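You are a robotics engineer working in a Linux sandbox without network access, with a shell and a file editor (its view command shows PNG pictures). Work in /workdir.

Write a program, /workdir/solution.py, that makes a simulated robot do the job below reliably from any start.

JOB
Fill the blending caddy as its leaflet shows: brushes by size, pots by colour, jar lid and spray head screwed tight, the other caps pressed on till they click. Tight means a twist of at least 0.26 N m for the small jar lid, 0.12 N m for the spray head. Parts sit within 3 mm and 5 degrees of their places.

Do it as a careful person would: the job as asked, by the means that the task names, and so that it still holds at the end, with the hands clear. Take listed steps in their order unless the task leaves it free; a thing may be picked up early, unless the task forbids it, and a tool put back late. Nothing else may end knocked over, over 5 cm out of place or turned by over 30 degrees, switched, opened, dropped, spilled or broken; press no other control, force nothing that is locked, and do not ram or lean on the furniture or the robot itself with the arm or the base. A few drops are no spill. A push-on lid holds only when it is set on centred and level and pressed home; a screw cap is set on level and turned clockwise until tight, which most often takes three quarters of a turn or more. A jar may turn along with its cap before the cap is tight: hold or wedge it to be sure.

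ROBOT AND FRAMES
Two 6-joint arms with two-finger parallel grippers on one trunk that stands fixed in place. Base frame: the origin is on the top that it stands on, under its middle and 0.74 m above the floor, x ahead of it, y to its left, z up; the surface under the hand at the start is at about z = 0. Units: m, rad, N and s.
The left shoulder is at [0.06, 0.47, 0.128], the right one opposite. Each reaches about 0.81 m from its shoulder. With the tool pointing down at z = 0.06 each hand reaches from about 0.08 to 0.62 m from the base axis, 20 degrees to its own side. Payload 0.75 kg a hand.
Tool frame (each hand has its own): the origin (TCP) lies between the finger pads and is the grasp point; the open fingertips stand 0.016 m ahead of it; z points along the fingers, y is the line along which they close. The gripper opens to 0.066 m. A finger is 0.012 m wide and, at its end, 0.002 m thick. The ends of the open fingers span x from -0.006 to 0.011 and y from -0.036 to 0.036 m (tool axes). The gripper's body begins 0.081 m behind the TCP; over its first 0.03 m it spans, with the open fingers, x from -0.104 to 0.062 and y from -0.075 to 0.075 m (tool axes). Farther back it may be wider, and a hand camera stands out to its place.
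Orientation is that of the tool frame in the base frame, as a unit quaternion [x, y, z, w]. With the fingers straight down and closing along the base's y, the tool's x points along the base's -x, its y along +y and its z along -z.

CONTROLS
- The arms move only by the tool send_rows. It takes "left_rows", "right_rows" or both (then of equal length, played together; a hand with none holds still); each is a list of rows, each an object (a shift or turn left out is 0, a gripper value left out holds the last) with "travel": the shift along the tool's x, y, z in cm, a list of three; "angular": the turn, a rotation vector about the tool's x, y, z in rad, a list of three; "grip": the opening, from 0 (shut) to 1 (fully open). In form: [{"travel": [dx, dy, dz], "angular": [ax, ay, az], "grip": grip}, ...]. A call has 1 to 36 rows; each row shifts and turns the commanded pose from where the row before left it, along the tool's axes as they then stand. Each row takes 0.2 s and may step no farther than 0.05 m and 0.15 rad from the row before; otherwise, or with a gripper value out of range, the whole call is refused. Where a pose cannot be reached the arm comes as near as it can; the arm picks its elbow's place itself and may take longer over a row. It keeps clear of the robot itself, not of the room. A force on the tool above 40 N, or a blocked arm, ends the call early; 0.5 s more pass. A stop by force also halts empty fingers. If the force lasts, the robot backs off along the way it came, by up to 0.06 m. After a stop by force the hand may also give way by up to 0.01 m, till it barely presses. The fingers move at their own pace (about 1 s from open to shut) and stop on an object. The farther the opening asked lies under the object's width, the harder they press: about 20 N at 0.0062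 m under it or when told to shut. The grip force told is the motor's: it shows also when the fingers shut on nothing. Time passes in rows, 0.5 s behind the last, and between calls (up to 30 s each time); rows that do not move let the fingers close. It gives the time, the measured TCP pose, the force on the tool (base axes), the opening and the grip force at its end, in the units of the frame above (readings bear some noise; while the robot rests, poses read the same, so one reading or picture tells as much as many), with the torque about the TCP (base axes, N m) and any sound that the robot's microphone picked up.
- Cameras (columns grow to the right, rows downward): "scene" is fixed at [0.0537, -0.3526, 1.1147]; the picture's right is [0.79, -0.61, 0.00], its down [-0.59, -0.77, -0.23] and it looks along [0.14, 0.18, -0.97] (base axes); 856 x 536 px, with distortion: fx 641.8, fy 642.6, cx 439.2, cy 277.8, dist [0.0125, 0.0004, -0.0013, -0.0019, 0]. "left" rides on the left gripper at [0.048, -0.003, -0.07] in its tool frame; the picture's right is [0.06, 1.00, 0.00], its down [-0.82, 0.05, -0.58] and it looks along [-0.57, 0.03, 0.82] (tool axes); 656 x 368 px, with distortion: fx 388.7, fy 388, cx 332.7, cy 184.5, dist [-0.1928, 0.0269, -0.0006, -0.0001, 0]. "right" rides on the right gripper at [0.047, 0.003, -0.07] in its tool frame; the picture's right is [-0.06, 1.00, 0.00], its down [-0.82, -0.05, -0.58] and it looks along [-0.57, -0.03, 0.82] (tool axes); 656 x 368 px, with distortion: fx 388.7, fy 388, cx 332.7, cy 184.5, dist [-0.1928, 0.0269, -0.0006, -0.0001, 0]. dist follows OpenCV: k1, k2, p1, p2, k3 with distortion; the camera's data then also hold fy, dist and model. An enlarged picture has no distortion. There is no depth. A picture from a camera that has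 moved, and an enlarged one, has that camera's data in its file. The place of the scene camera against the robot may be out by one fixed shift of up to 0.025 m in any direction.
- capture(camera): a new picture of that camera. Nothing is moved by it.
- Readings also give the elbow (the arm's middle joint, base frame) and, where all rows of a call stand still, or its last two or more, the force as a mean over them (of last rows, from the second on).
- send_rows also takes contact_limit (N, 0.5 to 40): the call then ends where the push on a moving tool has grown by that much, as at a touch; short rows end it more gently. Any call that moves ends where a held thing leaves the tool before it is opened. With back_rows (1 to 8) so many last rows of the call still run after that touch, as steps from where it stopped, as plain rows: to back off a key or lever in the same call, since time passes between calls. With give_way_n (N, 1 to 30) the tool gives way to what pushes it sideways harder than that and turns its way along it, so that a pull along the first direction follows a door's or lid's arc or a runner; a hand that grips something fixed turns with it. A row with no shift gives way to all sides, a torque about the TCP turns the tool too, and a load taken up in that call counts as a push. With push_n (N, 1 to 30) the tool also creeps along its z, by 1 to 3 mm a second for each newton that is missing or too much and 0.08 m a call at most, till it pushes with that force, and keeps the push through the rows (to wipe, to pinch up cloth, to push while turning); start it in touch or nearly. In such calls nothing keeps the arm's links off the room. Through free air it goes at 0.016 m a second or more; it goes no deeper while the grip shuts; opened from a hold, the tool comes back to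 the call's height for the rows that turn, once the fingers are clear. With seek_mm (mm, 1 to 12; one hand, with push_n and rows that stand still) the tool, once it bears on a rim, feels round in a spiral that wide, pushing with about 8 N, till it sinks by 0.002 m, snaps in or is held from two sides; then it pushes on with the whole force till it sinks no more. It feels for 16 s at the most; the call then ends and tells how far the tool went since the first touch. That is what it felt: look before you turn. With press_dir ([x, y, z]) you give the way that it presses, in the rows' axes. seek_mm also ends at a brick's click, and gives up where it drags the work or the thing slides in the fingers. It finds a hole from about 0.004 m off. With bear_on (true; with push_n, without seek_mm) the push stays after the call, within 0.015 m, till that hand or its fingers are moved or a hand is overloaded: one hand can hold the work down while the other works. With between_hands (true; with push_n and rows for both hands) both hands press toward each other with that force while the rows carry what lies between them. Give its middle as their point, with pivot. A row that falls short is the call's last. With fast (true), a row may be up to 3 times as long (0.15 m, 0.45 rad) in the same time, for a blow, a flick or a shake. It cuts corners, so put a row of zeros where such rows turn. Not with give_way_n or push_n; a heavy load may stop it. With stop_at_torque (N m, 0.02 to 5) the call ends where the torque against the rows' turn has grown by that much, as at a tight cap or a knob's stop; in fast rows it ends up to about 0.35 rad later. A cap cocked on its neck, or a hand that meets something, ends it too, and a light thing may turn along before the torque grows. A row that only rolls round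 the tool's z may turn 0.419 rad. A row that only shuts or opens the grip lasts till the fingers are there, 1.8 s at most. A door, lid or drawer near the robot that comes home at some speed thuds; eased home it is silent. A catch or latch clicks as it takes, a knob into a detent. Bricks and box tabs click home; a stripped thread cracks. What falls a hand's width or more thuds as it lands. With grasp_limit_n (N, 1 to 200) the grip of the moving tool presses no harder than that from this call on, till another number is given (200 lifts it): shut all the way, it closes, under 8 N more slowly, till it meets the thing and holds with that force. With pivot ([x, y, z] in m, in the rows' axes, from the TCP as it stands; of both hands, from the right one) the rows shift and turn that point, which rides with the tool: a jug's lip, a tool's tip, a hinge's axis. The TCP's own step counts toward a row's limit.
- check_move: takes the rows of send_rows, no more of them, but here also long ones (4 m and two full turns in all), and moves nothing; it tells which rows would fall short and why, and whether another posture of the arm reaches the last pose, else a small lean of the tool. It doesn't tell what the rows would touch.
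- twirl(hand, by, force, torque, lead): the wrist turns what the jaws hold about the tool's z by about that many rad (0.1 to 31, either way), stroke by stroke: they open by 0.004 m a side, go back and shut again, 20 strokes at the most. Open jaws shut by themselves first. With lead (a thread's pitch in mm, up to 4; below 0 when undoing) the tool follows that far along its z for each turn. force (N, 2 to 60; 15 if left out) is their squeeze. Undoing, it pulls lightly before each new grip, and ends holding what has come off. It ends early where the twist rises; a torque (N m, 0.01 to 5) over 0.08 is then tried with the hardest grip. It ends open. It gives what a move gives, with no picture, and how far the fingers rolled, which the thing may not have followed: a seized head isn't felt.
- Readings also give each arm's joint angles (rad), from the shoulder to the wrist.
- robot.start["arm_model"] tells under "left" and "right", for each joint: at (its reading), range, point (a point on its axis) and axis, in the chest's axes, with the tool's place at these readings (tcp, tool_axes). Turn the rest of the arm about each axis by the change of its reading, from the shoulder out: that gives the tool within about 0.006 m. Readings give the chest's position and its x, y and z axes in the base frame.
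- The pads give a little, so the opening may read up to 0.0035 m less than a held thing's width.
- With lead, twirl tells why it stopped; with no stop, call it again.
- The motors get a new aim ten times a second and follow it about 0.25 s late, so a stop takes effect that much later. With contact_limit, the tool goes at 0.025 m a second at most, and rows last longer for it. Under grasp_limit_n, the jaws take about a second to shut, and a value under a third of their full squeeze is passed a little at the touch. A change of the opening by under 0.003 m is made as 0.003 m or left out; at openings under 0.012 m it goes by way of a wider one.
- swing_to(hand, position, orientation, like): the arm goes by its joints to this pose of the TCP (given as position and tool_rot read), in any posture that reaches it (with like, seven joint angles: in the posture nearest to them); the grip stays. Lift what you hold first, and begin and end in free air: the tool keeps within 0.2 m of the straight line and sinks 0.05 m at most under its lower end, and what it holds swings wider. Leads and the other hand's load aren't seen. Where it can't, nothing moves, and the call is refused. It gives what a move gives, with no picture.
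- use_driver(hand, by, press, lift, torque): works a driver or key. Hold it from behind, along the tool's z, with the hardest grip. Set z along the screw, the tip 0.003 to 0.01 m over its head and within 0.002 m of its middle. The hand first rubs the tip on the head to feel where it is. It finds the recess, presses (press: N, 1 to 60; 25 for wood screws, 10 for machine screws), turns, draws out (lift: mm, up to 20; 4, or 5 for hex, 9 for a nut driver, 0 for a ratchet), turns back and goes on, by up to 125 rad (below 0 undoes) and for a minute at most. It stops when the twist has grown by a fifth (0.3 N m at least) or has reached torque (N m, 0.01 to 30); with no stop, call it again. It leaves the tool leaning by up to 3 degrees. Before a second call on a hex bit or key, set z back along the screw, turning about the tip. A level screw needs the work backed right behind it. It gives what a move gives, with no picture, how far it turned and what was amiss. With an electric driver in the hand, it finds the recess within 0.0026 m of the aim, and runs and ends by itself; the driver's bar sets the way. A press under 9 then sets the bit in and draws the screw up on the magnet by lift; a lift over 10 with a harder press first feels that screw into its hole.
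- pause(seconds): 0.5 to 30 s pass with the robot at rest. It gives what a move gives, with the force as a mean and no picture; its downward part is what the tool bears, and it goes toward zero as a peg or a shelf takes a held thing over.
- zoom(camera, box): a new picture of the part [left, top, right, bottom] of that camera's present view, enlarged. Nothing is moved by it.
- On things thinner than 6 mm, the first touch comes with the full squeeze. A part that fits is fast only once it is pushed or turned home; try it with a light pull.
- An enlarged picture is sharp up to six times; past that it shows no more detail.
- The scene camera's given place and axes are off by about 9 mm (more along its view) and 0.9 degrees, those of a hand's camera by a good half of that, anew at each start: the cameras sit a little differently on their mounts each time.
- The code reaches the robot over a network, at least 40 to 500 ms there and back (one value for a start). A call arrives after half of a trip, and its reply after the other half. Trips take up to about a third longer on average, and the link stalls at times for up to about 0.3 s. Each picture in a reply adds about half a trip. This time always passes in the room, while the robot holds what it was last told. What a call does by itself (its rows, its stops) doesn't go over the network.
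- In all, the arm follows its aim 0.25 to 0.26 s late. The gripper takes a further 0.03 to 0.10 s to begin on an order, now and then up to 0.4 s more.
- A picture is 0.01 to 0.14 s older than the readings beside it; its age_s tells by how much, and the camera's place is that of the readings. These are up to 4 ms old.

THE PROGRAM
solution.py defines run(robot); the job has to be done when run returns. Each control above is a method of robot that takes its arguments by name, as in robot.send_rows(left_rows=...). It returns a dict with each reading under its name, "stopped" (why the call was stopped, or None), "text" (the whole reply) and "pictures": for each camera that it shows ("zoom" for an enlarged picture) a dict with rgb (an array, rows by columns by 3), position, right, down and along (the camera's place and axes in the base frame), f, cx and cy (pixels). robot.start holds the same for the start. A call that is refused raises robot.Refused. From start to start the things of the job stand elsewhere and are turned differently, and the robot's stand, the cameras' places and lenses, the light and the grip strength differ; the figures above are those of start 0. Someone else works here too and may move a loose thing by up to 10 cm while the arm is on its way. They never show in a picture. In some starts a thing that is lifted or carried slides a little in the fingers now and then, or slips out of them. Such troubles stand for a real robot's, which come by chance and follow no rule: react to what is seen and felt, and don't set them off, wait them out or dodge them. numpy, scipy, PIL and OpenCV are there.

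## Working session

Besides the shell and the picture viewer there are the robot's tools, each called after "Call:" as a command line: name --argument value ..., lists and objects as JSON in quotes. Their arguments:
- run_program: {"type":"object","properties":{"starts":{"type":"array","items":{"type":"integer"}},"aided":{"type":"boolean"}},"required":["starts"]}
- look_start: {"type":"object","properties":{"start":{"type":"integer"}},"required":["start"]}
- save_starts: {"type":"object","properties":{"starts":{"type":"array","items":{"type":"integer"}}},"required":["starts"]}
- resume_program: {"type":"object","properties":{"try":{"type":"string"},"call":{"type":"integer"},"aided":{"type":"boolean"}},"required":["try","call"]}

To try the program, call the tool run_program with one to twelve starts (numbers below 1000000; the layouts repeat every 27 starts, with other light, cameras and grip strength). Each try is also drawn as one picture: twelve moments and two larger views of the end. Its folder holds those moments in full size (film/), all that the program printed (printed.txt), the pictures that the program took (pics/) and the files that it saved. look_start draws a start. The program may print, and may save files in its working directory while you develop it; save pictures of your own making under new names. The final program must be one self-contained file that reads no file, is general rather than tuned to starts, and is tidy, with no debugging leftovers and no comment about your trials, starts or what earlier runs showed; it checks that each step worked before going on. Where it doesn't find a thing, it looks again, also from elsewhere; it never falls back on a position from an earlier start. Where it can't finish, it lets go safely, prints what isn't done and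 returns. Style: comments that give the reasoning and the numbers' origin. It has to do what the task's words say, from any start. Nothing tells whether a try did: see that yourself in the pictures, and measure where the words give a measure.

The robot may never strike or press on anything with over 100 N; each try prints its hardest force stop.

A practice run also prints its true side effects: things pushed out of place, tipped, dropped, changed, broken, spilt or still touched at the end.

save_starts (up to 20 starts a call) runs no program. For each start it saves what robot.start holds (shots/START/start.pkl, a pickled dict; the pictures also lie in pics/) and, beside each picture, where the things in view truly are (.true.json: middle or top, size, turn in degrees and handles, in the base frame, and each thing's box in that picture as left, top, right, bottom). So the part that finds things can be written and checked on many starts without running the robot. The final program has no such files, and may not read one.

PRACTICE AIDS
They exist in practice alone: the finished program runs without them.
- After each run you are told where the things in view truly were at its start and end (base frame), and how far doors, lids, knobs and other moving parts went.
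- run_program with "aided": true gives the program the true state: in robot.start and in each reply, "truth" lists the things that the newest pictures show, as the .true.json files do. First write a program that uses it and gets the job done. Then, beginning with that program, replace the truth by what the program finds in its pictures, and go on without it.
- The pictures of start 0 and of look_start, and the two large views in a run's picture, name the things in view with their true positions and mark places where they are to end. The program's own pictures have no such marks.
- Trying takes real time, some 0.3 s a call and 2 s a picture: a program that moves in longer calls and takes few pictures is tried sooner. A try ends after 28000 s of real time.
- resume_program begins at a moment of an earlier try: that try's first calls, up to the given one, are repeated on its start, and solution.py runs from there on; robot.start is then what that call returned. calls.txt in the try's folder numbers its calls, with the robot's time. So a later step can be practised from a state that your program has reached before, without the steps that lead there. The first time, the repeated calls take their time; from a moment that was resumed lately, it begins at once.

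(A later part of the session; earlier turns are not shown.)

```bash
cd /workdir && cat src/70_cell.py src/20_arm.py
```

```text
# ------------------------------------------------------------------------------------------------
# The workplace: both arms, what is known about the table, and ways to look at it
# ------------------------------------------------------------------------------------------------

DOWN = turn(1, np.pi)    # fingers down, closing along y, the camera on the side of the shoulder


class Workplace:
    def __init__(self, robot):
        self.robot = robot
        self.left, self.right = self.arms = Arm(robot, 'left'), Arm(robot, 'right')
        self.caddy = None
        self.jostled = False    # whether the caddy may have been moved since it was last seen
        self.wall = -0.615      # y of the wall on the right, at its nearest until it has been seen
        # The two leaflets, as near as they may stand until they have been seen.
        self.leaflets = list(shift([[0.46, -0.26, 0], [0.46, -0.6, 0], [0.52, 0.46, 0]]) @ turn(1, LEAFLET.LEAN))
        self.parts = leaflet_parts()
        self.block = Part('block', BLOCK)
        self.stocked = False    # whether the arms are calibrated and the things on the table found
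        self.clutter = None     # points on whatever else lies on the table
        self.views = []         # the survey pictures
        self.sightings = []
        self.random = np.random.default_rng(0)

    def other(self, arm):
        return self.left if arm is self.right else self.right

    def furniture(self):
        """The fixed things in the arms' way. The towel rail belongs to the wall; the rest to the robot."""
        world = np.eye(4)
        solids = [box(world, [-1, -1.5, -1], [1.5, self.wall, 1]), box(world, [0.7, -1.5, -1], [1.5, 1.5, 1]),
                  rod([0.005, self.wall + 0.07, 0.366], [-0.5, self.wall + 0.07, 0.366], 0.01),
                  rod([0, 0, 0], [0, 0, 0.06], 0.05), rod([0, 0, 0.03], [-0.15, 0, 0.55], 0.025),
                  rod([-0.11, 0, 0.56], [-0.11, 0, 0.78], 0.09)]
        for arm in self.arms:
            solids += [box(arm.shoulder, [-0.2, -0.11, -0.128], [0, 0.11, -0.06]),
                       Solid(arm.shoulder @ shift(-0.094 * Z), [0.104, 0.104, 0.034], True),
                       Solid(arm.shoulder, [0.07, 0.07, 0.05], True)]
        return solids + [solid.at(pose) for pose in self.leaflets for solid in LEAFLET.bulk]

    def things(self, *without):
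        """The caddy and the parts that stand or lie somewhere."""
        solids = [solid.at(self.caddy) for solid in CADDY.bulk] if CADDY not in without else []
        return solids + [solid for part in (self.block, *self.parts.values()) if part not in without for solid in part.solids()]

    def obstacles(self, arm, *without):
        solids = self.furniture() + arm_solids(self.other(arm))
        if not self.stocked:
            # Until the parts are found, the whole table counts as covered up to the tallest of them.
            return solids + [box(np.eye(4), [-0.1, -0.8, 0], [0.7, 0.8, 0.115])]
        return solids + self.things(*without)

    def laden_space(self, part, hold, grasp, pose):
        """The room for an arm with a part in its hand. What is open at the top has to stay upright."""
        cargo = np.vstack([solid.at(grasp).balls() for solid in part.shape.bulk])
        upright = part.shape in (*VESSELS, BRIDGE) and pose[2, 2] > 0.9
        return Space(hold.arm, self.obstacles(hold.arm, part), hold.width, cargo, grasp[:3, 2] if upright else None)

    def space(self, arm, opening=0):
        """The room for an arm as it is, or with its fingers opened farther."""
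        if arm.held is None:
            return Space(arm, self.obstacles(arm), max(arm.opening, opening))
        return self.laden_space(arm.held, arm.hold, arm.grasp, arm.tool @ arm.grasp)

    def move_caddy(self, pose):
        for part in self.parts.values():
            if part.seated and part.pose is not None:
                part.pose = pose @ inverse(self.caddy) @ part.pose
        self.caddy = pose

    @contextlib.contextmanager
    def imagined(self, poses=(), parked=None):
        """For planning: some parts elsewhere, or an arm out of the way."""
        poses = dict(poses)
        before = {part: part.pose for part in poses}, parked and parked.readings
        for part, pose in poses.items():
            part.pose = pose
        if parked:
            parked.readings = self.parking(parked) - parked.offsets
        try:
            yield
        finally:
            for part, pose in before[0].items():
                part.pose = pose
            if parked:
                parked.readings = before[1]

    def go(self, arm, angles, opening=None):
        """Take an arm through free air to a posture."""
        margin = 0.012 if self.stocked else 0.025
        arm.follow(*self.space(arm, opening or 0).route(arm.angles, angles, margin), opening=opening)

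    def parking(self, arm):
        """Out of the other arm's way, in front of its own shoulder."""
        return arm.angles_for(shift([0.34, 0.48 if arm is self.left else -0.46, 0.34]) @ DOWN)

    def park(self, arm):
        if span(arm.angles, self.parking(arm)) > 0.05:
            self.go(arm, self.parking(arm))

    def picture(self, arm):
        return View(self.robot.capture(camera=arm.name)['pictures'][arm.name], arm)

    def viewpoints(self, arm, targets, distances, tilts):
        """Random free postures that aim the arm's camera at one of some points, from within a range
        of distances and of tilts from plumb (deg)."""
        distance, tilt, side, roll = self.random.uniform([distances[0], tilts[0], 0, 0],
                                                         [distances[1], tilts[1], 360, 360], (4000, 4)).T
        cameras = (shift(self.random.choice(targets, len(side))) @ turn(2, side * DEG) @ turn(1, np.pi - tilt * DEG)
                   @ turn(2, roll * DEG) @ shift(-distance[:, None] * Z))
        angles = arm.angles_for(cameras @ inverse(arm.mount))
        with self.imagined(parked=self.other(arm)):
            free = self.space(arm, FULL_OPENING).room(angles) > 0.028
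        return angles[free & (arm.ease(angles) > 0.3) & (cameras[:, 0, 3] > 0)]

    def tour(self, arm, postures):
        """Pictures from these postures, the nearest first. Open fingers hide the least."""
        postures = list(postures)
        if postures:
            self.park(self.other(arm))
        while postures:
            try:
                self.go(arm, postures.pop(np.argmin(span(np.array(postures), arm.angles))), FULL_OPENING)
            except Trouble as trouble:
                print(f'A picture is left out: {trouble}.')
            else:
                yield self.picture(arm)

    def outlooks(self, targets, distances, tilts):
        """Viewpoints of both arms: whose they are, the postures, the rays from the targets to the
        camera, and which targets are in its picture."""
        found = []
        for arm in self.arms:
            postures = self.viewpoints(arm, targets, distances, tilts)
            cameras, arm.lens.pose = arm.tool_at(postures) @ arm.mount, np.eye(4)
            found.append((np.full(len(postures), arm), postures, cameras[:, None, :3, 3] - targets,
                          arm.lens.shows(arm.lens.pixels(moved(inverse(cameras), targets))[0])))
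        return (np.concatenate(column) for column in zip(*found))

    def visit(self, arms, postures):
        return [view for arm in self.arms for view in self.tour(arm, postures[arms == arm])]

    def look_over(self, places, count, distances):
        """Pictures that together show these places as often and as closely as so many can."""
        arms, postures, rays, shown = self.outlooks(places, distances, (0, 45))
        worth = shown * np.minimum(distances[0] * rays[..., 2] / length(rays) ** 2, 0.8)
        need, chosen = np.ones(len(places)), []
        for _ in range(min(count, len(postures))):
            chosen.append(np.argmax(worth @ need))
            need *= 1 - 0.8 * worth[chosen[-1]]
            worth[span(postures, postures[chosen[-1]]) < 0.06] = 0
        return self.visit(arms[chosen], postures[chosen])

    def look_round(self, parts, count):
        """Pictures that show some standing parts clearly, from sides as unlike each other as can be."""
        points = np.vstack([moved(part.pose, np.outer([0.3, 0.65, 1], part.shape.top * Z)) for part in parts])
        arms, postures, rays, shown = self.outlooks(points, (0.2, 0.32), (30, 70))
        shown &= ~hidden(points, points + rays, self.things(*parts))
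        worth, sides, chosen = shown / np.sqrt(length(rays)), unit(rays[..., :2]), []
        for _ in range(min(count, len(postures))):
            chosen.append(worth.sum(1).argmax())
            worth *= 1 - 0.9 * shown[chosen[-1]] * np.sum(sides * sides[chosen[-1]], -1) ** 2
        return self.visit(arms[chosen], postures[chosen])

    def survey(self):
        """Pictures of the whole table from above, leaving out where the arms and the leaflet stand."""
        places = grid(*(np.arange(low + 0.04, high, 0.04) for low, high in zip(*TABLE)), [0])
        x, y, _ = places.T
        return self.look_over(places[((x > 0.16) | (abs(y) < 0.36)) & ((x < 0.56) | (y > -0.3))], 24, (0.3, 0.42))

    def calibrate(self):
        """Look at the caddy from many postures of each arm, and work out how the readings are off."""
        self.views = self.survey()
        for arm in self.arms:
            arm.white = table_colour([view for view in self.views if view.arm is arm])
        guesses = sorted(((*search_caddy(view), view) for view in self.views), key=lambda guess: -guess[0])
        for _, self.caddy, view in guesses:
            if self.note(view, 0.036):
                break
        else:
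            raise Trouble('the caddy is not in sight')
        others = [other for other in self.views if other is not view]
        for arm, count in ((self.right, 11), (self.left, 7)):
            pool = self.viewpoints(arm, self.caddy[None, :3, 3], (0.21, 0.3), (0, 48))
            # Postures as unlike each other as can be.
            chosen = [pool[np.argmin(span(pool, arm.angles))]]
            while len(chosen) < count:
                apart = length((pool[:, None] - np.array(chosen)) * [2, 1.5, 1.5, 1, 1.5, 0.5]).min(1)
                chosen.append(pool[apart.argmax()])
            for view in self.tour(arm, chosen):
                self.views.append(view)
                self.note(view, 0.144 if sum(one.arm is arm for one in self.sightings) < 3 else 0.048)
        for view in others:
            view.place()
            self.note(view, 0.024)
        for view in self.views:
            view.place()

    def note(self, view, slack):
        """Add a picture to the calibration if it shows the caddy, with the camera's aim off by up to slack."""
        fit = sight_caddy(view, self.caddy, slack)
        if fit is not None:
            self.sightings.append(Sighting(view, fit))
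            self.caddy = adjust(self.arms, self.sightings, self.caddy)
        return fit is not None

    def identify(self, relief, parts, bar=0.25):
        """Give some parts the poses at which they match best; no two share a place. It tells which were found."""
        caddy, others = CADDY.bulk[0].at(self.caddy), self.furniture() + self.things(CADDY, *parts)
        off_caddy = relief.beside([caddy], 5 * MM)
        floors = [(0, off_caddy & relief.beside(others, 5 * MM), 16),
                  (CADDY.TOP, ~off_caddy & relief.beside(others, CADDY.TOP + 5 * MM), 4)]
        guesses = {shape: [guess for height, allowed, count in floors
                           for guess in relief.guesses(shape, shift(height * Z) @ shape.attitudes, allowed, count)]
                   for shape in {part.shape for part in parts}}
        candidates, found = [], []
        for part in parts:
            poses = likeliest(relief.views, part, guesses[part.shape])
            if part.shape is SPRAY_HEAD and self.block.pose is not None:
                poses.append(self.block.pose @ shift(BLOCK.top * Z))
            if part.pose is not None:
                poses.append(part.pose)
            candidates += [(*match(relief.views, part, pose, self.things(*parts)), part) for pose in poses]
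        for merit, pose, part in sorted(candidates, key=lambda one: -(one[0] or 0)):
            if (merit or 0) > bar and part not in found:
                solids = [solid.at(pose) for solid in part.shape.bulk]
                if not any(overlap(solids, other.solids()) for other in found):
                    part.pose, part.lost = pose, False
                    found.append(part)
        return found

    def take_stock(self):
        """Find the leaflets and all parts in the survey pictures."""
        right, left = find_leaflet(self.views, -0.6, -0.27), find_leaflet(self.views, 0.43, 0.6)
        # The left one is out of the survey's sight if it stands farther left than 0.57 m.
        self.leaflets = (self.leaflets[:2] if right is None else [right]) + [
            shift([0.52, 0.57, 0]) @ turn(1, LEAFLET.LEAN) if left is None else left]
        relief, nearest, self.wall = Relief(self.views, *TABLE), self.wall, TABLE[0][1]
        self.identify(relief, [self.block])
        found = self.identify(relief, list(self.parts.values()))
        # The brushes' rack stands by the wall, the last one's middle at least 0.035 m from it.
        self.wall = relief.wall(min([nearest] + [spot(part.pose, 0.11 * Z)[1] - 0.035 for part in self.parts.values()
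                                                 if isinstance(part.shape, Brush) and not part.lost]))
        self.clutter = relief.clutter(self.things())
        self.stocked = True
        self.find_mouth(found)

    def review(self, views, low, high, bar):
        """Find the lost parts on a piece of the table. The others there are checked first: they may
        have been moved too, and must not be mistaken for the lost ones."""
        loose = [part for part in self.parts.values() if not part.seated]
        for part in loose:
            if not part.lost and np.all((part.pose[:2, 3] > low) & (part.pose[:2, 3] < high)):
                merit, _ = match(views, part, part.pose, self.things(part))
                part.lost = merit is not None and merit < 0.25
        self.find_mouth(self.identify(Relief(views, low, high), [part for part in loose if part.lost], bar))

    def search(self, part):
        """Look for a part round where it was last, and then all over the table."""
        if part.pose is not None:
            centre = spot(part.pose, part.shape.top / 2 * Z) * [1, 1, 0]
            views = self.look_over(centre + grid(*[np.linspace(-0.11, 0.11, 7)] * 2, [0]), 8, (0.25, 0.38))
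            self.review(views, centre[:2] - 0.16, centre[:2] + 0.16, 0.3)
        if part.lost:
            self.review(self.survey(), *TABLE, 0.25)
        if part.lost:
            raise Trouble(f'the {part.name} is nowhere to be seen')

    def fit_caddy(self, views, pose):
        """The caddy near a pose, with what stands in it."""
< truncated lines 271-328 >
..._PER_LOAD = np.array([0, 0.85, 0, 0, 0, 0]) * 1e-3
MAX_ROWS = 36


def link_frames(angles):
    """The frame behind each of the six joints and that of the tool, from the shoulder."""
    waist = turn(2, angles[..., 0])
    upper = waist @ turn(1, angles[..., 1])
    elbow = upper @ shift(UPPER_ARM) @ turn(1, angles[..., 2])
    fore = elbow @ turn(2, angles[..., 3])
    wrist = fore @ shift(FOREARM * Z) @ turn(1, angles[..., 4])
    roll = wrist @ turn(2, angles[..., 5])
    return np.stack([waist, upper, elbow, fore, wrist, roll, roll @ HAND], -3)


def joint_axes(frames):
    """A point on each joint's axis, and the axis."""
    axes = [frames[..., joint, :3, axis] for joint, axis in enumerate((2, 1, 1, 2, 1, 2))]
    return frames[..., :6, :3, 3], np.stack(axes, -2)


def joint_torques(frames, point, force, moment=0 * Z):
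    """What a force at a point and a moment amount to at each joint."""
    pivots, axes = joint_axes(frames)
    return np.sum(axes * (np.cross(point[..., None, :] - pivots, force) + moment), -1)


def weight_torques(frames):
    return sum(joint_torques(frames, spot(frames[..., link, :, :], centre), -9.81 * mass * Z)
               * (np.arange(6) <= link) for mass, link, centre in LINK_MASSES)


def solve_angles(tool):
    """Joint angles, elbow up, for a tool pose from the shoulder; NaN where it is out of reach."""
    roll = tool @ inverse(HAND)
    wrist = roll[..., :3, 3]
    upper, kink = length(UPPER_ARM), np.arctan2(UPPER_ARM[0], UPPER_ARM[2])
    cosine = (length(wrist) ** 2 - upper ** 2 - FOREARM ** 2) / (2 * upper * FOREARM)
    bend = np.arccos(np.clip(cosine, -1, 1))
    waist = heading(wrist)
    shoulder = (np.arctan2(length(wrist[..., :2]), wrist[..., 2]) - kink
                - np.arctan2(FOREARM * np.sin(bend), upper + FOREARM * np.cos(bend)))
    rest = inverse(turn(2, waist) @ turn(1, shoulder + bend + kink)) @ roll
    angles = np.stack([waist, shoulder, bend + kink, heading(rest[..., :3, 2]),
                       np.arccos(np.clip(rest[..., 2, 2], -1, 1)),
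                       np.arctan2(rest[..., 2, 1], -rest[..., 2, 0])], -1)
    # Nearly stretched (under 0.35 rad of bend), the arm can no longer be steered along its length.
    return np.where(bend[..., None] > 0.35, angles, np.nan)


def span(a, b):
    """About how far the hand's outermost parts move between two postures, in metres."""
    return length((a - b) * [0.5, 0.5, 0.4, 0.22, 0.22, 0.11])


class Arm:
    """One arm, steered by its true joint angles.

    The motors' readings are off by constant angles, and the joints sag and trail their command.
    Calibration gives the first, and the second is added to every command. What is left is a
    scatter of about 0.5 mm at the end of each move, which only short, guided steps get below.
    """

    # Expected size of what calibration finds: joint offsets, flexing per N m at shoulder and
    # elbow, the camera on its mount (turn, shift) and the arm on the table (turn, shift).
    SPREAD = np.r_[[0.04] * 6, [0.001] * 2, [0.008] * 3, [0.006] * 3, [0.002] * 3, [0.003] * 3]

    def __init__(self, robot, name):
        self.robot, self.name = robot, name
        side = 1 if name == 'left' else -1
        self.shoulder = shift([0.06, 0.47 * side, 0.128])
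        self.signs = np.array([-side, 1, 1, -side, 1, -side])    # the left arm is a mirror image
        self.held = None            # the part in the fingers
        self.hold = None            # how it is meant to be held, while the fingers are at it
        self.origin = None          # where it was taken from
        self.bias = None            # the move from where it was expected to where this arm saw it
        self.first_grasp = None     # its pose in the tool frame when it was taken
        self.grasp = None           # and when it was last seen
        self.sent = None            # the commanded pose, which the rows are relative to
        self.sides = np.zeros(6)    # the way each joint last moved
        self.trim = np.zeros(6)     # what the command lacked at the last fine move
        self.white = None           # the colour of the bare table in this arm's camera
        self.heard = ''             # the sounds since this was last cleared
        self.calibrate(np.zeros(len(self.SPREAD)))
        self.take_readings(robot.start)
        self.goal = self.angles
        picture = robot.start['pictures'][name]
        self.stated_mount = inverse(self.stated_tool(self.readings)) @ stated_camera(picture)
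        self.lens = View(picture, self)    # to work out what the camera would show

    # -- geometry --

    def calibrate(self, errors):
        self.errors = errors
        self.offsets = errors[:6]
        self.flex = np.r_[0, errors[6:8], 0, 0, 0]
        self.mount_error = twist(errors[8:14])
        self.base = self.shoulder @ twist(errors[14:20])

    def true_angles(self, readings):
        angles = readings + self.offsets
        return angles + self.flex * weight_torques(link_frames(angles))

    def tool_at(self, angles):
        return self.base @ link_frames(angles)[..., 6, :, :]

    def stated_tool(self, readings):
        return self.shoulder @ link_frames(readings)[..., 6, :, :]

    def in_range(self, angles):
        """Within the joints' ranges, with the wrist off the waist's axis, which it cannot be steered across."""
        readings, shoulder = angles - self.offsets, angles[..., 1]
        out = UPPER_ARM[0] * np.cos(shoulder) + UPPER_ARM[2] * np.sin(shoulder) + FOREARM * np.sin(shoulder + angles[..., 2])
        return np.all((readings > JOINT_LOW + JOINT_RESERVE) & (readings < JOINT_HIGH - JOINT_RESERVE), -1) & (out > 0.08)

    def angles_for(self, tool):
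        """True joint angles for true tool poses; NaN where the arm cannot take them."""
        angles = solve_angles(inverse(self.base) @ tool)
        angles = wrapped(angles - self.offsets) + self.offsets
        return np.where(self.in_range(angles)[..., None], angles, np.nan)

    @property
    def angles(self):
        return self.true_angles(self.readings)

    @property
    def tool(self):
        return self.tool_at(self.angles)

    @property
    def mount(self):
        return self.stated_mount @ self.mount_error

    def cargo(self):
        return [] if self.held is None else [solid.at(self.tool @ self.grasp) for solid in self.held.shape.bulk]

    def holds_its_width(self):
        """The pads give, so that the opening reads up to 3.5 mm less than the part is wide."""
        return max(self.hold.width - 5 * MM, 0.8 * MM) < self.opening < self.hold.width + 2 * MM

    # -- talking to the robot --

    def take_readings(self, reply):
        """Joint readings come in steps of 0.1 degree; the TCP's 0.1 mm steps sharpen them."""
        coarse = np.array(reply[self.name + '_joint angles'])[[0, 1, 3, 4, 5, 6]] * self.signs
        frames = self.shoulder @ link_frames(coarse)
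        pivots, axes = joint_axes(frames)
        lever = np.cross(axes, frames[6, :3, 3] - pivots).T
        miss = np.array(reply[self.name + '_position']) - frames[6, :3, 3]
        self.readings = coarse + lever.T @ np.linalg.solve(lever @ lever.T + 0.06 ** 2 * np.eye(3), miss)
        self.opening = reply[self.name + '_gripper_width']
        self.moment = np.array(reply[self.name + '_moment'])
        self.heard += ' '.join(line for line in reply['text'].split('\n') if line.startswith('heard'))

    def commands(self, path, sides, load=None):
        """Motor commands that bring the joints to these angles and let the tool bear a load."""
        frames = link_frames(path)
        weight = weight_torques(frames)
        torque = -weight
        if load is not None:
            torque = torque + joint_torques(frames, frames[..., 6, :3, 3], load[:3], load[3:])
        lag = sides * (FRICTION_LAG + FRICTION_LAG_PER_LOAD * abs(torque))
        return path - self.offsets - self.flex * weight + GIVE * torque + lag + self.trim

    def take_hold(self):
        """Command the pose that the arm is in. After a stop the commanded pose isn't known."""
        command = self.commands(self.angles, 0 * self.sides)
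        pose = self.stated_tool(command)
        like = np.insert(command * self.signs, 2, 0)
        try:
            reply = self.robot.swing_to(hand=self.name, position=pose[:3, 3].tolist(), like=like.tolist(),
                                        orientation=Rotation.from_matrix(pose[:3, :3]).as_quat().tolist())
        except self.robot.Refused as refusal:
            raise Trouble(f'the {self.name} arm takes no command: {refusal}')
        self.sent = pose
        self.take_readings(reply)

    def send(self, commands, grips=None):
        """Send motor commands, one per row."""
        if self.sent is None:
            self.take_hold()
        self.send_poses(self.stated_tool(commands), grips)

    def send_poses(self, poses, grips=None):
        """Send tool poses as the robot reckons them, in as many calls as it takes."""
        rows, last = [], self.sent
        for index, pose in enumerate(poses):
            step = untwist(inverse(last) @ pose)
            pieces = int(max(length(step[:3]) / 0.148, length(step[3:]) / 0.049)) + 1
            for piece in range(1, pieces + 1):
                part = untwist(inverse(twist(step * (piece - 1) / pieces)) @ twist(step * piece / pieces))
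                rows.append({'travel': (part[3:] * 100).tolist(), 'angular': part[:3].tolist()})
                if grips is not None:
                    rows[-1]['grip'] = float(np.clip(grips[index] / FULL_OPENING, 0, 1))
            last = pose
        for first in range(0, len(rows), MAX_ROWS):
            self.sent = None
            reply = self.robot.send_rows(**{self.name + '_rows': rows[first:first + MAX_ROWS]})
            self.take_readings(reply)
            if reply['stopped']:
                raise Trouble(f'the {self.name} arm was stopped: {reply["stopped"]}')
        self.sent = last

    # -- moving --

    def timed(self, path, speed):
        """One set of angles per row along a path, starting and ending gently."""
        steps = untwist(inverse(self.tool_at(path[:-1])) @ self.tool_at(path[1:]))
        rows = np.max([length(steps[:, 3:]) / 0.035, length(steps[:, :3]) / 0.135,
                       abs(np.diff(path, axis=0)).max(1) / 0.16], 0) / speed
        along = np.r_[0, np.cumsum(rows + 1e-9)]
        count = int(np.ceil(along[-1] + min(2, along[-1])))
        pace = np.minimum(np.minimum(np.arange(1, count + 1), np.arange(count, 0, -1)), 3)
        marks = np.cumsum(pace) / pace.sum() * along[-1]
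        return np.stack([np.interp(marks, along, column) for column in path.T], 1)

    def follow(self, *legs, speed=1.0, opening=None, load=None, free=True):
        """Go along paths in joint space, slowing down between them. A free move has to arrive."""
        anchor = self.angles
        path = np.vstack([self.timed(leg, speed) for leg in legs])
        self.trim = self.trim * np.exp(-span(anchor, path[-1]) / 0.1)
        sides = []
        for angles in path:
            going = abs(angles - anchor) > 0.003    # less than that is within the scatter
            self.sides = np.where(going, np.sign(angles - anchor), self.sides)
            anchor = np.where(going, angles, anchor)
            sides.append(self.sides)
        self.goal = path[-1]
        self.send(self.commands(path, np.array(sides), load), None if opening is None else [opening] * len(path))
        if free and span(self.angles, self.goal) > 0.015:
            self.sent = None
            raise Trouble(f'the {self.name} arm fell short by {span(self.angles, self.goal):.3f} m')

    def guide(self, pose, touching=False, load=None):
        """One short step that also makes up for what the last one missed. It tells how far the
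        tool stays above the pose. Where it may touch something, only a slow drift in height is made up for."""
        now, aim = self.angles, self.tool_at(self.goal)
        if touching:
            aim[2, 3] = np.clip(aim[2, 3], self.tool[2, 3] - 0.4 * MM, self.tool[2, 3] + 0.4 * MM)
        aim, goal = self.angles_for(np.array([aim, pose]))
        if np.isnan([aim, goal]).any():
            raise Trouble(f'the {self.name} arm is at the end of its reach')
        # Gain and ramp were tuned on the arm: they leave about 0.5 mm after four steps.
        self.trim = self.trim + 0.45 * (aim - now)
        self.sides = np.clip((goal - now) / 0.002, -1, 1)
        self.goal = goal
        self.send(self.commands(goal[None], self.sides, load))
        return self.tool[2, 3] - pose[2, 3]

    def ease(self, angles):
        """1 for postures well within the arm's ranges, down to 0 where it is hard to steer."""
        readings = angles - self.offsets
        spare = np.minimum(readings - JOINT_LOW - [0, 0, 0.5, 0, 0, 0], JOINT_HIGH - readings)
        return np.clip(spare / [0.3, 0.3, 0.5, 0.3, 0.35, 0.3], 0, 1).min(-1)

    def line(self, *poses, start=None):
        """The joint path that takes the tool straight from pose to pose."""
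        start = self.angles if start is None else start
        tools, last = [], self.tool_at(start)
        for pose in poses:
            step = untwist(inverse(last) @ pose)
            count = int(max(length(step[:3]) / 0.03, length(step[3:]) / 0.006)) + 1
            tools.append(last @ twist(np.arange(1, count + 1)[:, None] / count * step))
            last = pose
        path = np.vstack([start, self.angles_for(np.concatenate(tools))])
        if not abs(np.diff(path, axis=0)).max() < 0.35:
            raise Trouble(f'the {self.name} arm cannot go straight there')
        return path

    def seek(self):
        """Let the tool feel round for a hole in a small spiral, pressing down lightly."""
        down = -self.tool[2, :3]
        reply = self.robot.send_rows(**{self.name + '_rows': [{}, {}]}, push_n=8, seek_mm=3, press_dir=down.tolist())
        self.take_readings(reply)
        self.sent, self.goal = None, self.angles

    def roll(self, angle):
        """Turn the last joint alone. It tells the moment against that turn, with the joint's friction."""
        if self.sent is None:
            self.take_hold()
        steps = np.linspace(0, angle, int(abs(angle) / 0.14) + 2)[1:]
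        self.send_poses(self.sent @ turn(2, steps))
        self.goal = self.angles
        return -np.sign(angle) * self.moment @ self.stated_tool(self.readings)[:3, 2]

    def grip(self, opening):
        """Move the fingers only, and wait for them. Under a full squeeze a thin tube would read as nothing."""
        if self.sent is None:
            self.take_hold()
        row = {'grip': float(np.clip(opening / FULL_OPENING, 0, 1))}
        thin = opening == 0 and self.hold.width < 6 * MM
        reply = self.robot.send_rows(**{self.name + '_rows': [row]}, grasp_limit_n=12 if thin else 200)
        self.take_readings(reply)
        if reply['stopped']:
            self.sent = None
```

```bash
cd /workdir && cat dev/trace.py; cat tmp/lg.sh tmp/rw.sh; ls runs | tail -20
```

```text
# ---- tracing (development only) ----
import builtins
class G: aims = 0; robot = None; log = None; raw = None; n = 0; fits = []; truth = {}; troubles = []; stats = []; job = None
def say(*a):
    builtins.print(f'c{G.robot.calls} t{G.robot.now:.0f}', *a, file=G.log, flush=True)
def print(*a):
    G.troubles.append(f'c{G.robot.calls} ' + ' '.join(map(str, a))); say('!!!', *a)
def mm(v): return '(' + ' '.join(f'{x * 1e3:.1f}' for x in np.ravel(v)) + ')'
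def dg(v): return '(' + ' '.join(f'{x / DEG:.1f}' for x in np.ravel(v)) + ')'
def lean_of(h): return np.degrees(np.arctan2(-(h.pose[2, 0]), -h.pose[2, 2]))
def extra(r): return ' | '.join(l for l in r['text'].split('\n') if l and not l.startswith(('left', 'right', 'chest', 'time', 'truth')))[:200]
def wrap(cls, name):
    def deco(g):
        f = getattr(cls, name); setattr(cls, name, lambda self, *a, **k: g(f, self, *a, **k))
    return deco
_fit2 = Fit.__init__
def _fit3(self, views, shape, *a, **k):
    _fit2(self, views, shape, *a, **k); self.shape = shape; G.fits = G.fits[-12:] + [self]
Fit.__init__ = _fit3
def shot(tag, view, *pairs):
    im = None
    for shape, pose, col in pairs: im = overlay(view, shape, pose, im, col)
    cv2.imwrite(f'c{view.call:04d}_{tag}.jpg', im[:, :, ::-1], [cv2.IMWRITE_JPEG_QUALITY, 85])
def fit_of(pose):
    return next((f for f in G.fits[::-1] if np.allclose(f.pose, pose, atol=1e-7)), G.fits[-1])
def q(f): return f'{f.count:.0f}/{len(f.hits)}'
@wrap(Workplace, 'picture')
def _(f, w, arm):
    v = f(w, arm); v.call = G.robot.calls; t = G.robot.last.get('truth', []); t = t['things'] if isinstance(t, dict) else t
    for x in t: G.truth[x['name']] = x
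    if w.stocked: KEPT.append(dict(call=v.call, readings=v.readings, opening=v.opening, arm=arm.name, truth=t, caddy=w.caddy, held=arm.held and arm.held.name, grasp=arm.grasp, first=arm.first_grasp))
    return v
KEPT = []
@wrap(Arm, 'take_readings')
def _(f, arm, r):
    f(arm, r)
    if G.raw: builtins.print(f'c{G.robot.calls} t{G.robot.now:.1f} {arm.name[0]} {sys._getframe(2).f_code.co_name} at {mm(arm.tool[:3, 3])} miss {mm((arm.tool - arm.tool_at(getattr(arm, "goal", arm.angles)))[:3, 3])} F {r[arm.name + "_ft_force"]} M {r[arm.name + "_moment"]} w {arm.opening * 1e3:.1f} {r[arm.name + "_finger_force"]} {extra(r)}', file=G.raw, flush=True)
    if G.log and 'heard' in r['text']: say('   ', [l for l in r['text'].split('\n') if 'heard' in l])
import sys
@wrap(Hands, 'sight_part')
def _(f, w, v, part):
    before = part.pose
    try: pose = f(w, v, part)
    except Trouble:
        shot('lost', v, (part.shape, before, (255, 0, 0))); raise
    ft = fit_of(pose); say(f'  sight {q(ft)} merit {merit_of(ft, [v], part, .9):.2f} moved {mm((pose - before)[:3, 3])} turned {dg(untwist(pose @ inverse(before))[:3])}')
    shot('part', v, (part.shape, before, (255, 0, 0)), (part.shape, pose, (0, 255, 0))); return pose
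@wrap(Hands, 'take')
def _(f, w, part, hold):
    arm = hold.arm; say(f' take {part.name} {arm.name} lean {lean_of(hold):.0f} head {heading(hold.pose[:3, 1]) / DEG:.0f} w {hold.width * 1e3:.1f} gap {hold.gap * 1e3:.1f} at {mm(part.pose[:3, 3])}')
    f(w, part, hold); say(f'  held w {arm.opening * 1e3:.1f} off {mm(untwist(arm.grasp @ arm.hold.pose)[3:])} ease {arm.ease(arm.angles):.1f}'); return arm
@wrap(Hands, 'sight_held')
def _(f, w, arm, v):
    before = arm.grasp; share = f(w, arm, v); ft = fit_of(v.tool @ arm.grasp); d = untwist(shift(-PAD) @ arm.grasp @ inverse(before) @ shift(PAD))
    say(f'  in hand {q(ft)} slip {dg(d[:3])} {mm(d[3:])} w {arm.opening * 1e3:.1f}'); G.held = [(arm.held.shape, v.tool @ before, (255, 0, 0)), (ft.shape, ft.pose, (0, 255, 0))]; shot('held', v, *G.held); return share
@wrap(Hands, 'sight_caddy')
def _(f, w, arm, v):
    before = w.caddy
    try: pose = f(w, arm, v)
    except Trouble:
        say(f'  caddy {q(G.fits[-1])}'); shot('held', v, *G.held, (CADDY, G.fits[-1].pose, (0, 255, 255))); raise
    ft = G.fits[-1]; s = arm.held.seat if arm.held else np.eye(4)
    say(f'  caddy {q(ft)} seat moved {mm((ft.pose @ s - before @ s)[:3, 3])}'); shot('held', v, *G.held, (CADDY, pose, (0, 255, 255))); return pose
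@wrap(Hands, 'descend')
def _(f, w, arm, tool, touch):
    h = f(w, arm, tool, touch); say(f'  descend touch {touch * 1e3:.0f} -> {h * 1e3:.1f} side {mm((arm.tool - tool)[:2, 3])}' + (' BLOCKED' if h > arm.held.rest else ' AIR' if h == DEEPEST else '')); return h
@wrap(Arm, 'seek')
def _(f, arm):
    before = arm.tool; f(arm); say('  seek', mm((arm.tool - before)[:3, 3]), extra(G.robot.last)); G.stats.append('seek:' + arm.held.name)
@wrap(Fitter, 'press')
def _(f, w, arm, tool):
    was = clicked(arm); f(w, arm, tool); say(f'  press (clicked before {was}) -> {clicked(arm)} at {mm((arm.tool - tool)[:3, 3])}')
@wrap(Fitter, 'insert')
def _(f, w, arm, seat):
    G.aims = 0; say(f' insert {arm.held.name} ease {arm.ease(arm.angles):.1f}')
    try: f(w, arm, seat)
    finally:
        if G.aims > 1: G.stats.append(f'{arm.held.name}x{G.aims}')
@wrap(Fitter, 'aim')
def _(f, w, arm, seat):
    G.aims += 1; return f(w, arm, seat)
@wrap(Fitter, 'run_down')
def _(f, w, arm):
    z = arm.tool[2, 3]; f(w, arm); say(f'  run down: sunk {(z - arm.tool[2, 3]) * 1e3:.1f} to {mm((arm.tool @ arm.grasp - w.seat_of(arm.held))[:3, 3])}')
@wrap(Fitter, 'sight_foot')
def _(f, w, helper, vessel, pose):
    new = f(w, helper, vessel, pose); ft = G.fits[-1]; say(f'  foot {q(ft)} moved {mm((ft.pose - pose)[:3, 3])}'); shot('foot', ft.views[0], (vessel.shape, pose, (255, 0, 0)), (vessel.shape, ft.pose, (0, 255, 0))); return new
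@wrap(Arm, 'roll')
def _(f, arm, angle):
    m = f(arm, angle); G.rolls.append(f'{m:.2f}' if angle > .1 else f'f{m:.2f}' if angle > 0 else '/'); return m
@wrap(Fitter, 'twist_tight')
def _(f, w, arm, helper):
    G.rolls = []; r = 0
    try: r = f(w, arm, helper); return r
    finally: say('  twist', ' '.join(G.rolls), f'=> {r:.2f}'); G.stats.append(f'T{r:.2f}')
@wrap(Job, 'sight_seated')
def _(f, w, views, part):
    before = part.pose; f(w, views, part); ft = fit_of(part.pose); off = inverse(w.seat_of(part)) @ ft.pose; d = untwist(off); v = views[0]
    say(f'  seated {part.name} {q(ft)} merit {merit_of(ft, views, part, .9):.2f} off {mm(d[3:])} {dg(d[:3])} mid {mm(spot(off, part.shape.top / 2 * Z)[:2])}' + ' ASKEW' * bool(w.askew(part)) + ' LOST' * bool(part.lost) + (' true ' + true_off(w, part) if isinstance(part.shape, Brush) else ''))
    if len(views) < 4 or part.lost:
        for v in views: shot('seated', v, (part.shape, before, (255, 0, 0)), (part.shape, ft.pose, (0, 255, 0)))
def true_off(w, part):
    x, c = G.truth.get(part.name.replace('brush', 'blending brush')), G.truth.get('blending caddy')
    if x is None: return ''
    frame = w.caddy.copy(); frame[:2, 3] = c['centre'][:2]
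    return f"{mm(spot(inverse(frame @ part.seat), x['centre'])[:2])} tilt {x['tilt']} yaw {(x['yaw'] - c['yaw'] + 45) % 90 - 45:.0f}"
@wrap(Workplace, 'fit_caddy')
def _(f, w, views, pose):
    ft = f(w, views, pose); d = untwist(inverse(w.caddy) @ ft.pose); say(f'  fit caddy {q(ft)} {mm(d[3:])} {dg(d[2])}'); return ft
@wrap(Fitter, 'work_in')
def _(f, w, arm, tool):
    G.n = 0; r = f(w, arm, tool)
    if G.n: G.stats.append(f'{arm.held.name}:{G.n}{"+" if r else "-"}')
    return r
for _name in ('tap', 'hook'):
    @wrap(Fitter, _name)
    def _(f, w, arm, tool, rim, name=_name):
        G.n += 1; say('  ' + name); return f(w, arm, tool, rim)
@wrap(Fitter, 'stand_up')
def _(f, w, arm):
    say(' stand up'); G.stats.append('up:' + arm.held.name[:3]); f(w, arm)
@wrap(Job, 'look_again')
def _(f, w):
    say('== final look'); save(w); r = f(w); say(' to do', [p.name for p in w.to_do()]); G.stats.append('final:' + ','.join(p.name for p in w.to_do())); return r
@wrap(Workplace, 'search')
def _(f, w, part):
    before = {p: p.pose for p in w.parts.values()}; say('search', part.name)
    try: f(w, part)
    finally: say(' found', {p.name: mm((p.pose - b)[:3, 3]) for p, b in before.items() if b is not None and (p is part or length((p.pose - b)[:3, 3]) > .003)})
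def save(w):
    keep = w.views, w.sightings, w.random; w.views, w.sightings, w.random = [], [], None
    dump(f'w{G.robot.calls}.pkl', w); w.views, w.sightings, w.random = keep
for _name in ('install', 'stage'):
    @wrap(Job, _name)
    def _(f, w, part, name=_name):
        if name == 'install': say('==', part.name); save(w)
        return f(w, part)
@wrap(Job, 'prepare')
def _(f, w):
    G.job = w
    if RESUME is None: f(w); say('prepared', [p.name for p in w.parts.values() if p.lost], w.wall); save(w)
def judge():
    """Offsets of the parts from their seats by the last truth (aided runs only)."""
    if not G.truth: return ''
    w = G.job; r = G.robot.capture(camera='scene'); t = r.get('truth', []); t = t['things'] if isinstance(t, dict) else t
    for x in t: G.truth[x['name']] = x
    pickle.dump((G.truth, w.caddy), open('end.pkl', 'wb'))
    c = G.truth['blending caddy']; frame = w.caddy.copy(); frame[:2, 3] = c['centre'][:2]; out = []
    for name, x in G.truth.items():
        key = name.replace('blending ', '').replace('paint ', '').replace('small mist ', '').replace('small retarder ', '').replace('rinse ', '').replace('brush bridge', 'bridge').replace('pot lid', 'lid')
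        part = leaflet_parts().get(key)
        if part is None: continue
        d = spot(inverse(frame), x['centre']) - spot(part.seat, part.shape.top / 2 * Z); off = length(d[:2]) / MM
        yaw = (x['yaw'] - heading(frame[:3, 0]) / DEG + 45) % 90 - 45
        if 'brush' in key: out.append(f'{key[:3]} {off:.1f}/{x["tilt"]}/{yaw:.0f}')
        elif off > 2.2 or x['tilt'] > 2 or abs(d[2]) > 2 * MM: out.append(f'{key} {mm(d)}/{x["tilt"]}')
    return ' | '.join(out)
RESUME = None
_run, _Job = run, Job
def run(robot):
    global Job
    G.robot = Spy(robot); G.log, G.raw = open('log.txt', 'w'), open('raw.txt', 'w'); t = time.process_time()
    if RESUME:
        w = undump(RESUME, G.robot); w.random = np.random.default_rng(2); G.robot.calls = int(RESUME.split('/w')[-1][:-4]); w.robot = G.robot
        for a in w.arms: a.robot = G.robot
        Job = lambda robot: w
    try: _run(G.robot)
    except Exception: builtins.print(traceback.format_exc()[-1200:]); traceback.print_exc(file=G.log)
    pickle.dump(KEPT, open('kept.pkl', 'wb'))
    with contextlib.suppress(Exception): builtins.print(judge())
    builtins.print(G.robot.stamp(), f'cpu {time.process_time() - t:.0f}', ' '.join(G.stats)); builtins.print('\n'.join(G.troubles)[-1200:])
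#!/bin/bash
# compact view of a log: lg.sh RUN [from-call [to-call]]
awk -v a=${2:-0} -v b=${3:-99999} '{c=substr($1,2)+0; if(c>=a&&c<=b) print}' /workdir/runs/$1/log.txt | sed 's/ t[0-9]* / /; s/   */ /g; s/the \(left\|right\) tool went.*//' | grep -v '^c[0-9]* ==' | grep -v 'insert' | awk '{printf "%s%s", ($2=="take"||$2=="!!!"?"\n":" |"), ($2=="take"||$2=="!!!"?$0:substr($0,index($0,$2)))}' | sed 's/descend touch/d/g; s/turned ([^)]*)//g; s/merit /m/g; s/in hand/ih/g; s/seat moved//g; s/side ([^)]*)//g; s/clicked before //g; s/  */ /g; s/BLOCKED/B/g'; echo
#!/bin/bash
awk -v a=$2 -v b=$3 '{c=substr($1,2)+0; if(c>=a&&c<=b) print}' /workdir/runs/$1/raw.txt | sed 's/ t[0-9.]* / /; s/send_poses //; s/,//g' | cut -c1-${4:-150}
048_start2
048_start7
048_start8
049_start12
049_start7
049_start8
050_start12
051_start12
052_start14
052_start15
052_start16
052_start17
052_start18
052_start19
052_start20
052_start21
052_start22
052_start23
052_start24
052_start25
```

```bash
cd /workdir && sed -n 268,306p src/70_cell.py; sed -n 1,25p src/20_arm.py; grep -h "fell short" runs/052*/log.txt | head -40
```

```text
    def fit_caddy(self, views, pose):
        """The caddy near a pose, with what stands in it."""
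        carry = pose @ inverse(self.caddy)
        blockers = [solid.at(carry) if part.seated else solid for part in self.parts.values() for solid in part.solids()]
        return Fit(views, CADDY, pose, [1e-4, 1e-4, 0.02, 3 * MM, 3 * MM, 0.4 * MM], (10, 6, 4, 3, 2), blockers)

    def find_caddy(self):
        """Look whether the caddy is still where it was, and else within 0.15 m and 40 degrees of that."""
        centre = self.caddy[:3, 3] * [1, 1, 0]
        views = self.look_over(centre + grid(*[np.linspace(-0.15, 0.15, 7)] * 2, [0]), 5, (0.28, 0.4))
        fits = [self.fit_caddy(views, self.caddy)]
        if fits[0].share < 0.6:
            relief = Relief(views, centre[:2] - 0.33, centre[:2] + 0.33)
            attitudes = turn(2, heading(self.caddy[:3, 0]) + np.arange(-40, 41, 1.5) * DEG)
            guesses = relief.guesses(CADDY, attitudes, length(relief.plan.cells - centre[:2]) < 0.15, 3)
            fits += [self.fit_caddy(views, pose) for _, pose in guesses]
        best = max(fits, key=lambda fit: fit.share)
        if best.share < 0.35:
            raise Trouble('the caddy is not in sight')
        self.move_caddy(best.pose)
        self.jostled = False

    def find_mouth(self, found):
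        """The overcap looks the same both ways round from the side; seen along it, its mouth is dark."""
        part = self.parts['overcap']
        if part not in found:
            return
        middle = spot(part.pose, part.shape.top / 2 * Z)[None]
        arms, postures, rays, _ = self.outlooks(middle, (0.15, 0.3), (25, 55))
        rays = rays[:, 0]
        clear = ~hidden(middle + 0.01 * circle(4)[:, None], middle + rays, self.things(part)).any(0)
        best = np.argsort(-abs(unit(rays) @ part.pose[:3, 2]) - clear)[:1]
        views = self.visit(arms[best], postures[best])
        if views:
            poses = part.pose @ part.shape.doubles
            part.pose = poses[likeness(views, part, poses).argmax()]


# ------------------------------------------------------------------------------------------------
# The arms
# ------------------------------------------------------------------------------------------------

# Link lengths and joint ranges of robot.start["arm_model"], for joint angles of zero with upper
# arm, forearm and hand all pointing up.
UPPER_ARM = np.array([0.05955, 0, 0.3])
FOREARM = 0.3
HAND = shift([0, 0, 0.1997]) @ twist([0, -0.0008, -0.0008, 0, 0, 0])
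JOINT_LOW = np.array([-3.054, -1.815, 0.035, -3.054, 0.2, -3.054])  # wrist kept bent one way
JOINT_HIGH = np.array([3.054, 1.221, 3.106, 3.054, 2.199, 3.054])
JOINT_RESERVE = 0.05    # the command leads a joint by up to 0.04 rad and has to stay in range too
FULL_OPENING = 0.066

# Mass (kg), link number and centre of the moving links, as published for this make of arm.
LINK_MASSES = [(0.79, 1, [0.02, 0, 0.2]), (0.74, 3, [0, 0, 0.16]),
               (0.115, 4, [0, 0, 0.04]), (0.6, 5, [-0.012, 0, 0.11])]
# How far each joint gives way per N m, and how far friction lets it trail its command (rad; at
# the shoulder more with the load). Measured by approaching poses from both sides.
GIVE = np.array([4.3, 2.7, 3.5, 11.5, 9.5, 38]) * 1e-3
FRICTION_LAG = np.array([4.5, 6, 7.3, 2.3, 2, 4.5]) * 1e-3
FRICTION_LAG_PER_LOAD = np.array([0, 0.85, 0, 0, 0, 0]) * 1e-3
MAX_ROWS = 36


c1345 t2018 !!! A picture is left out: the right arm fell short by 0.017 m.
c924 t1480 !!! Trouble: the left arm fell short by 0.017 m.
c1052 t1724 !!! Trouble: the right arm fell short by 0.016 m.
c1441 t2216 !!! Trouble: the right arm fell short by 0.017 m.
c1466 t2269 !!! Trouble: the right arm fell short by 0.018 m.
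c1146 t1758 !!! Trouble: the right arm fell short by 0.017 m.
c1374 t2034 !!! Trouble: the right arm fell short by 0.016 m.
c1791 t2783 !!! A picture is left out: the left arm fell short by 0.021 m.
c426 t734 !!! A picture is left out: the left arm fell short by 0.015 m.
c743 t1238 !!! A picture is left out: the left arm fell short by 0.020 m.
c2207 t3734 !!! A picture is left out: the left arm fell short by 0.015 m.
c2272 t3888 !!! A picture is left out: the right arm fell short by 0.015 m.
c641 t1180 !!! A picture is left out: the left arm fell short by 0.017 m.
c1217 t1662 !!! Trouble: the right arm fell short by 0.018 m.
c1453 t1993 !!! A picture is left out: the left arm fell short by 0.017 m.
```

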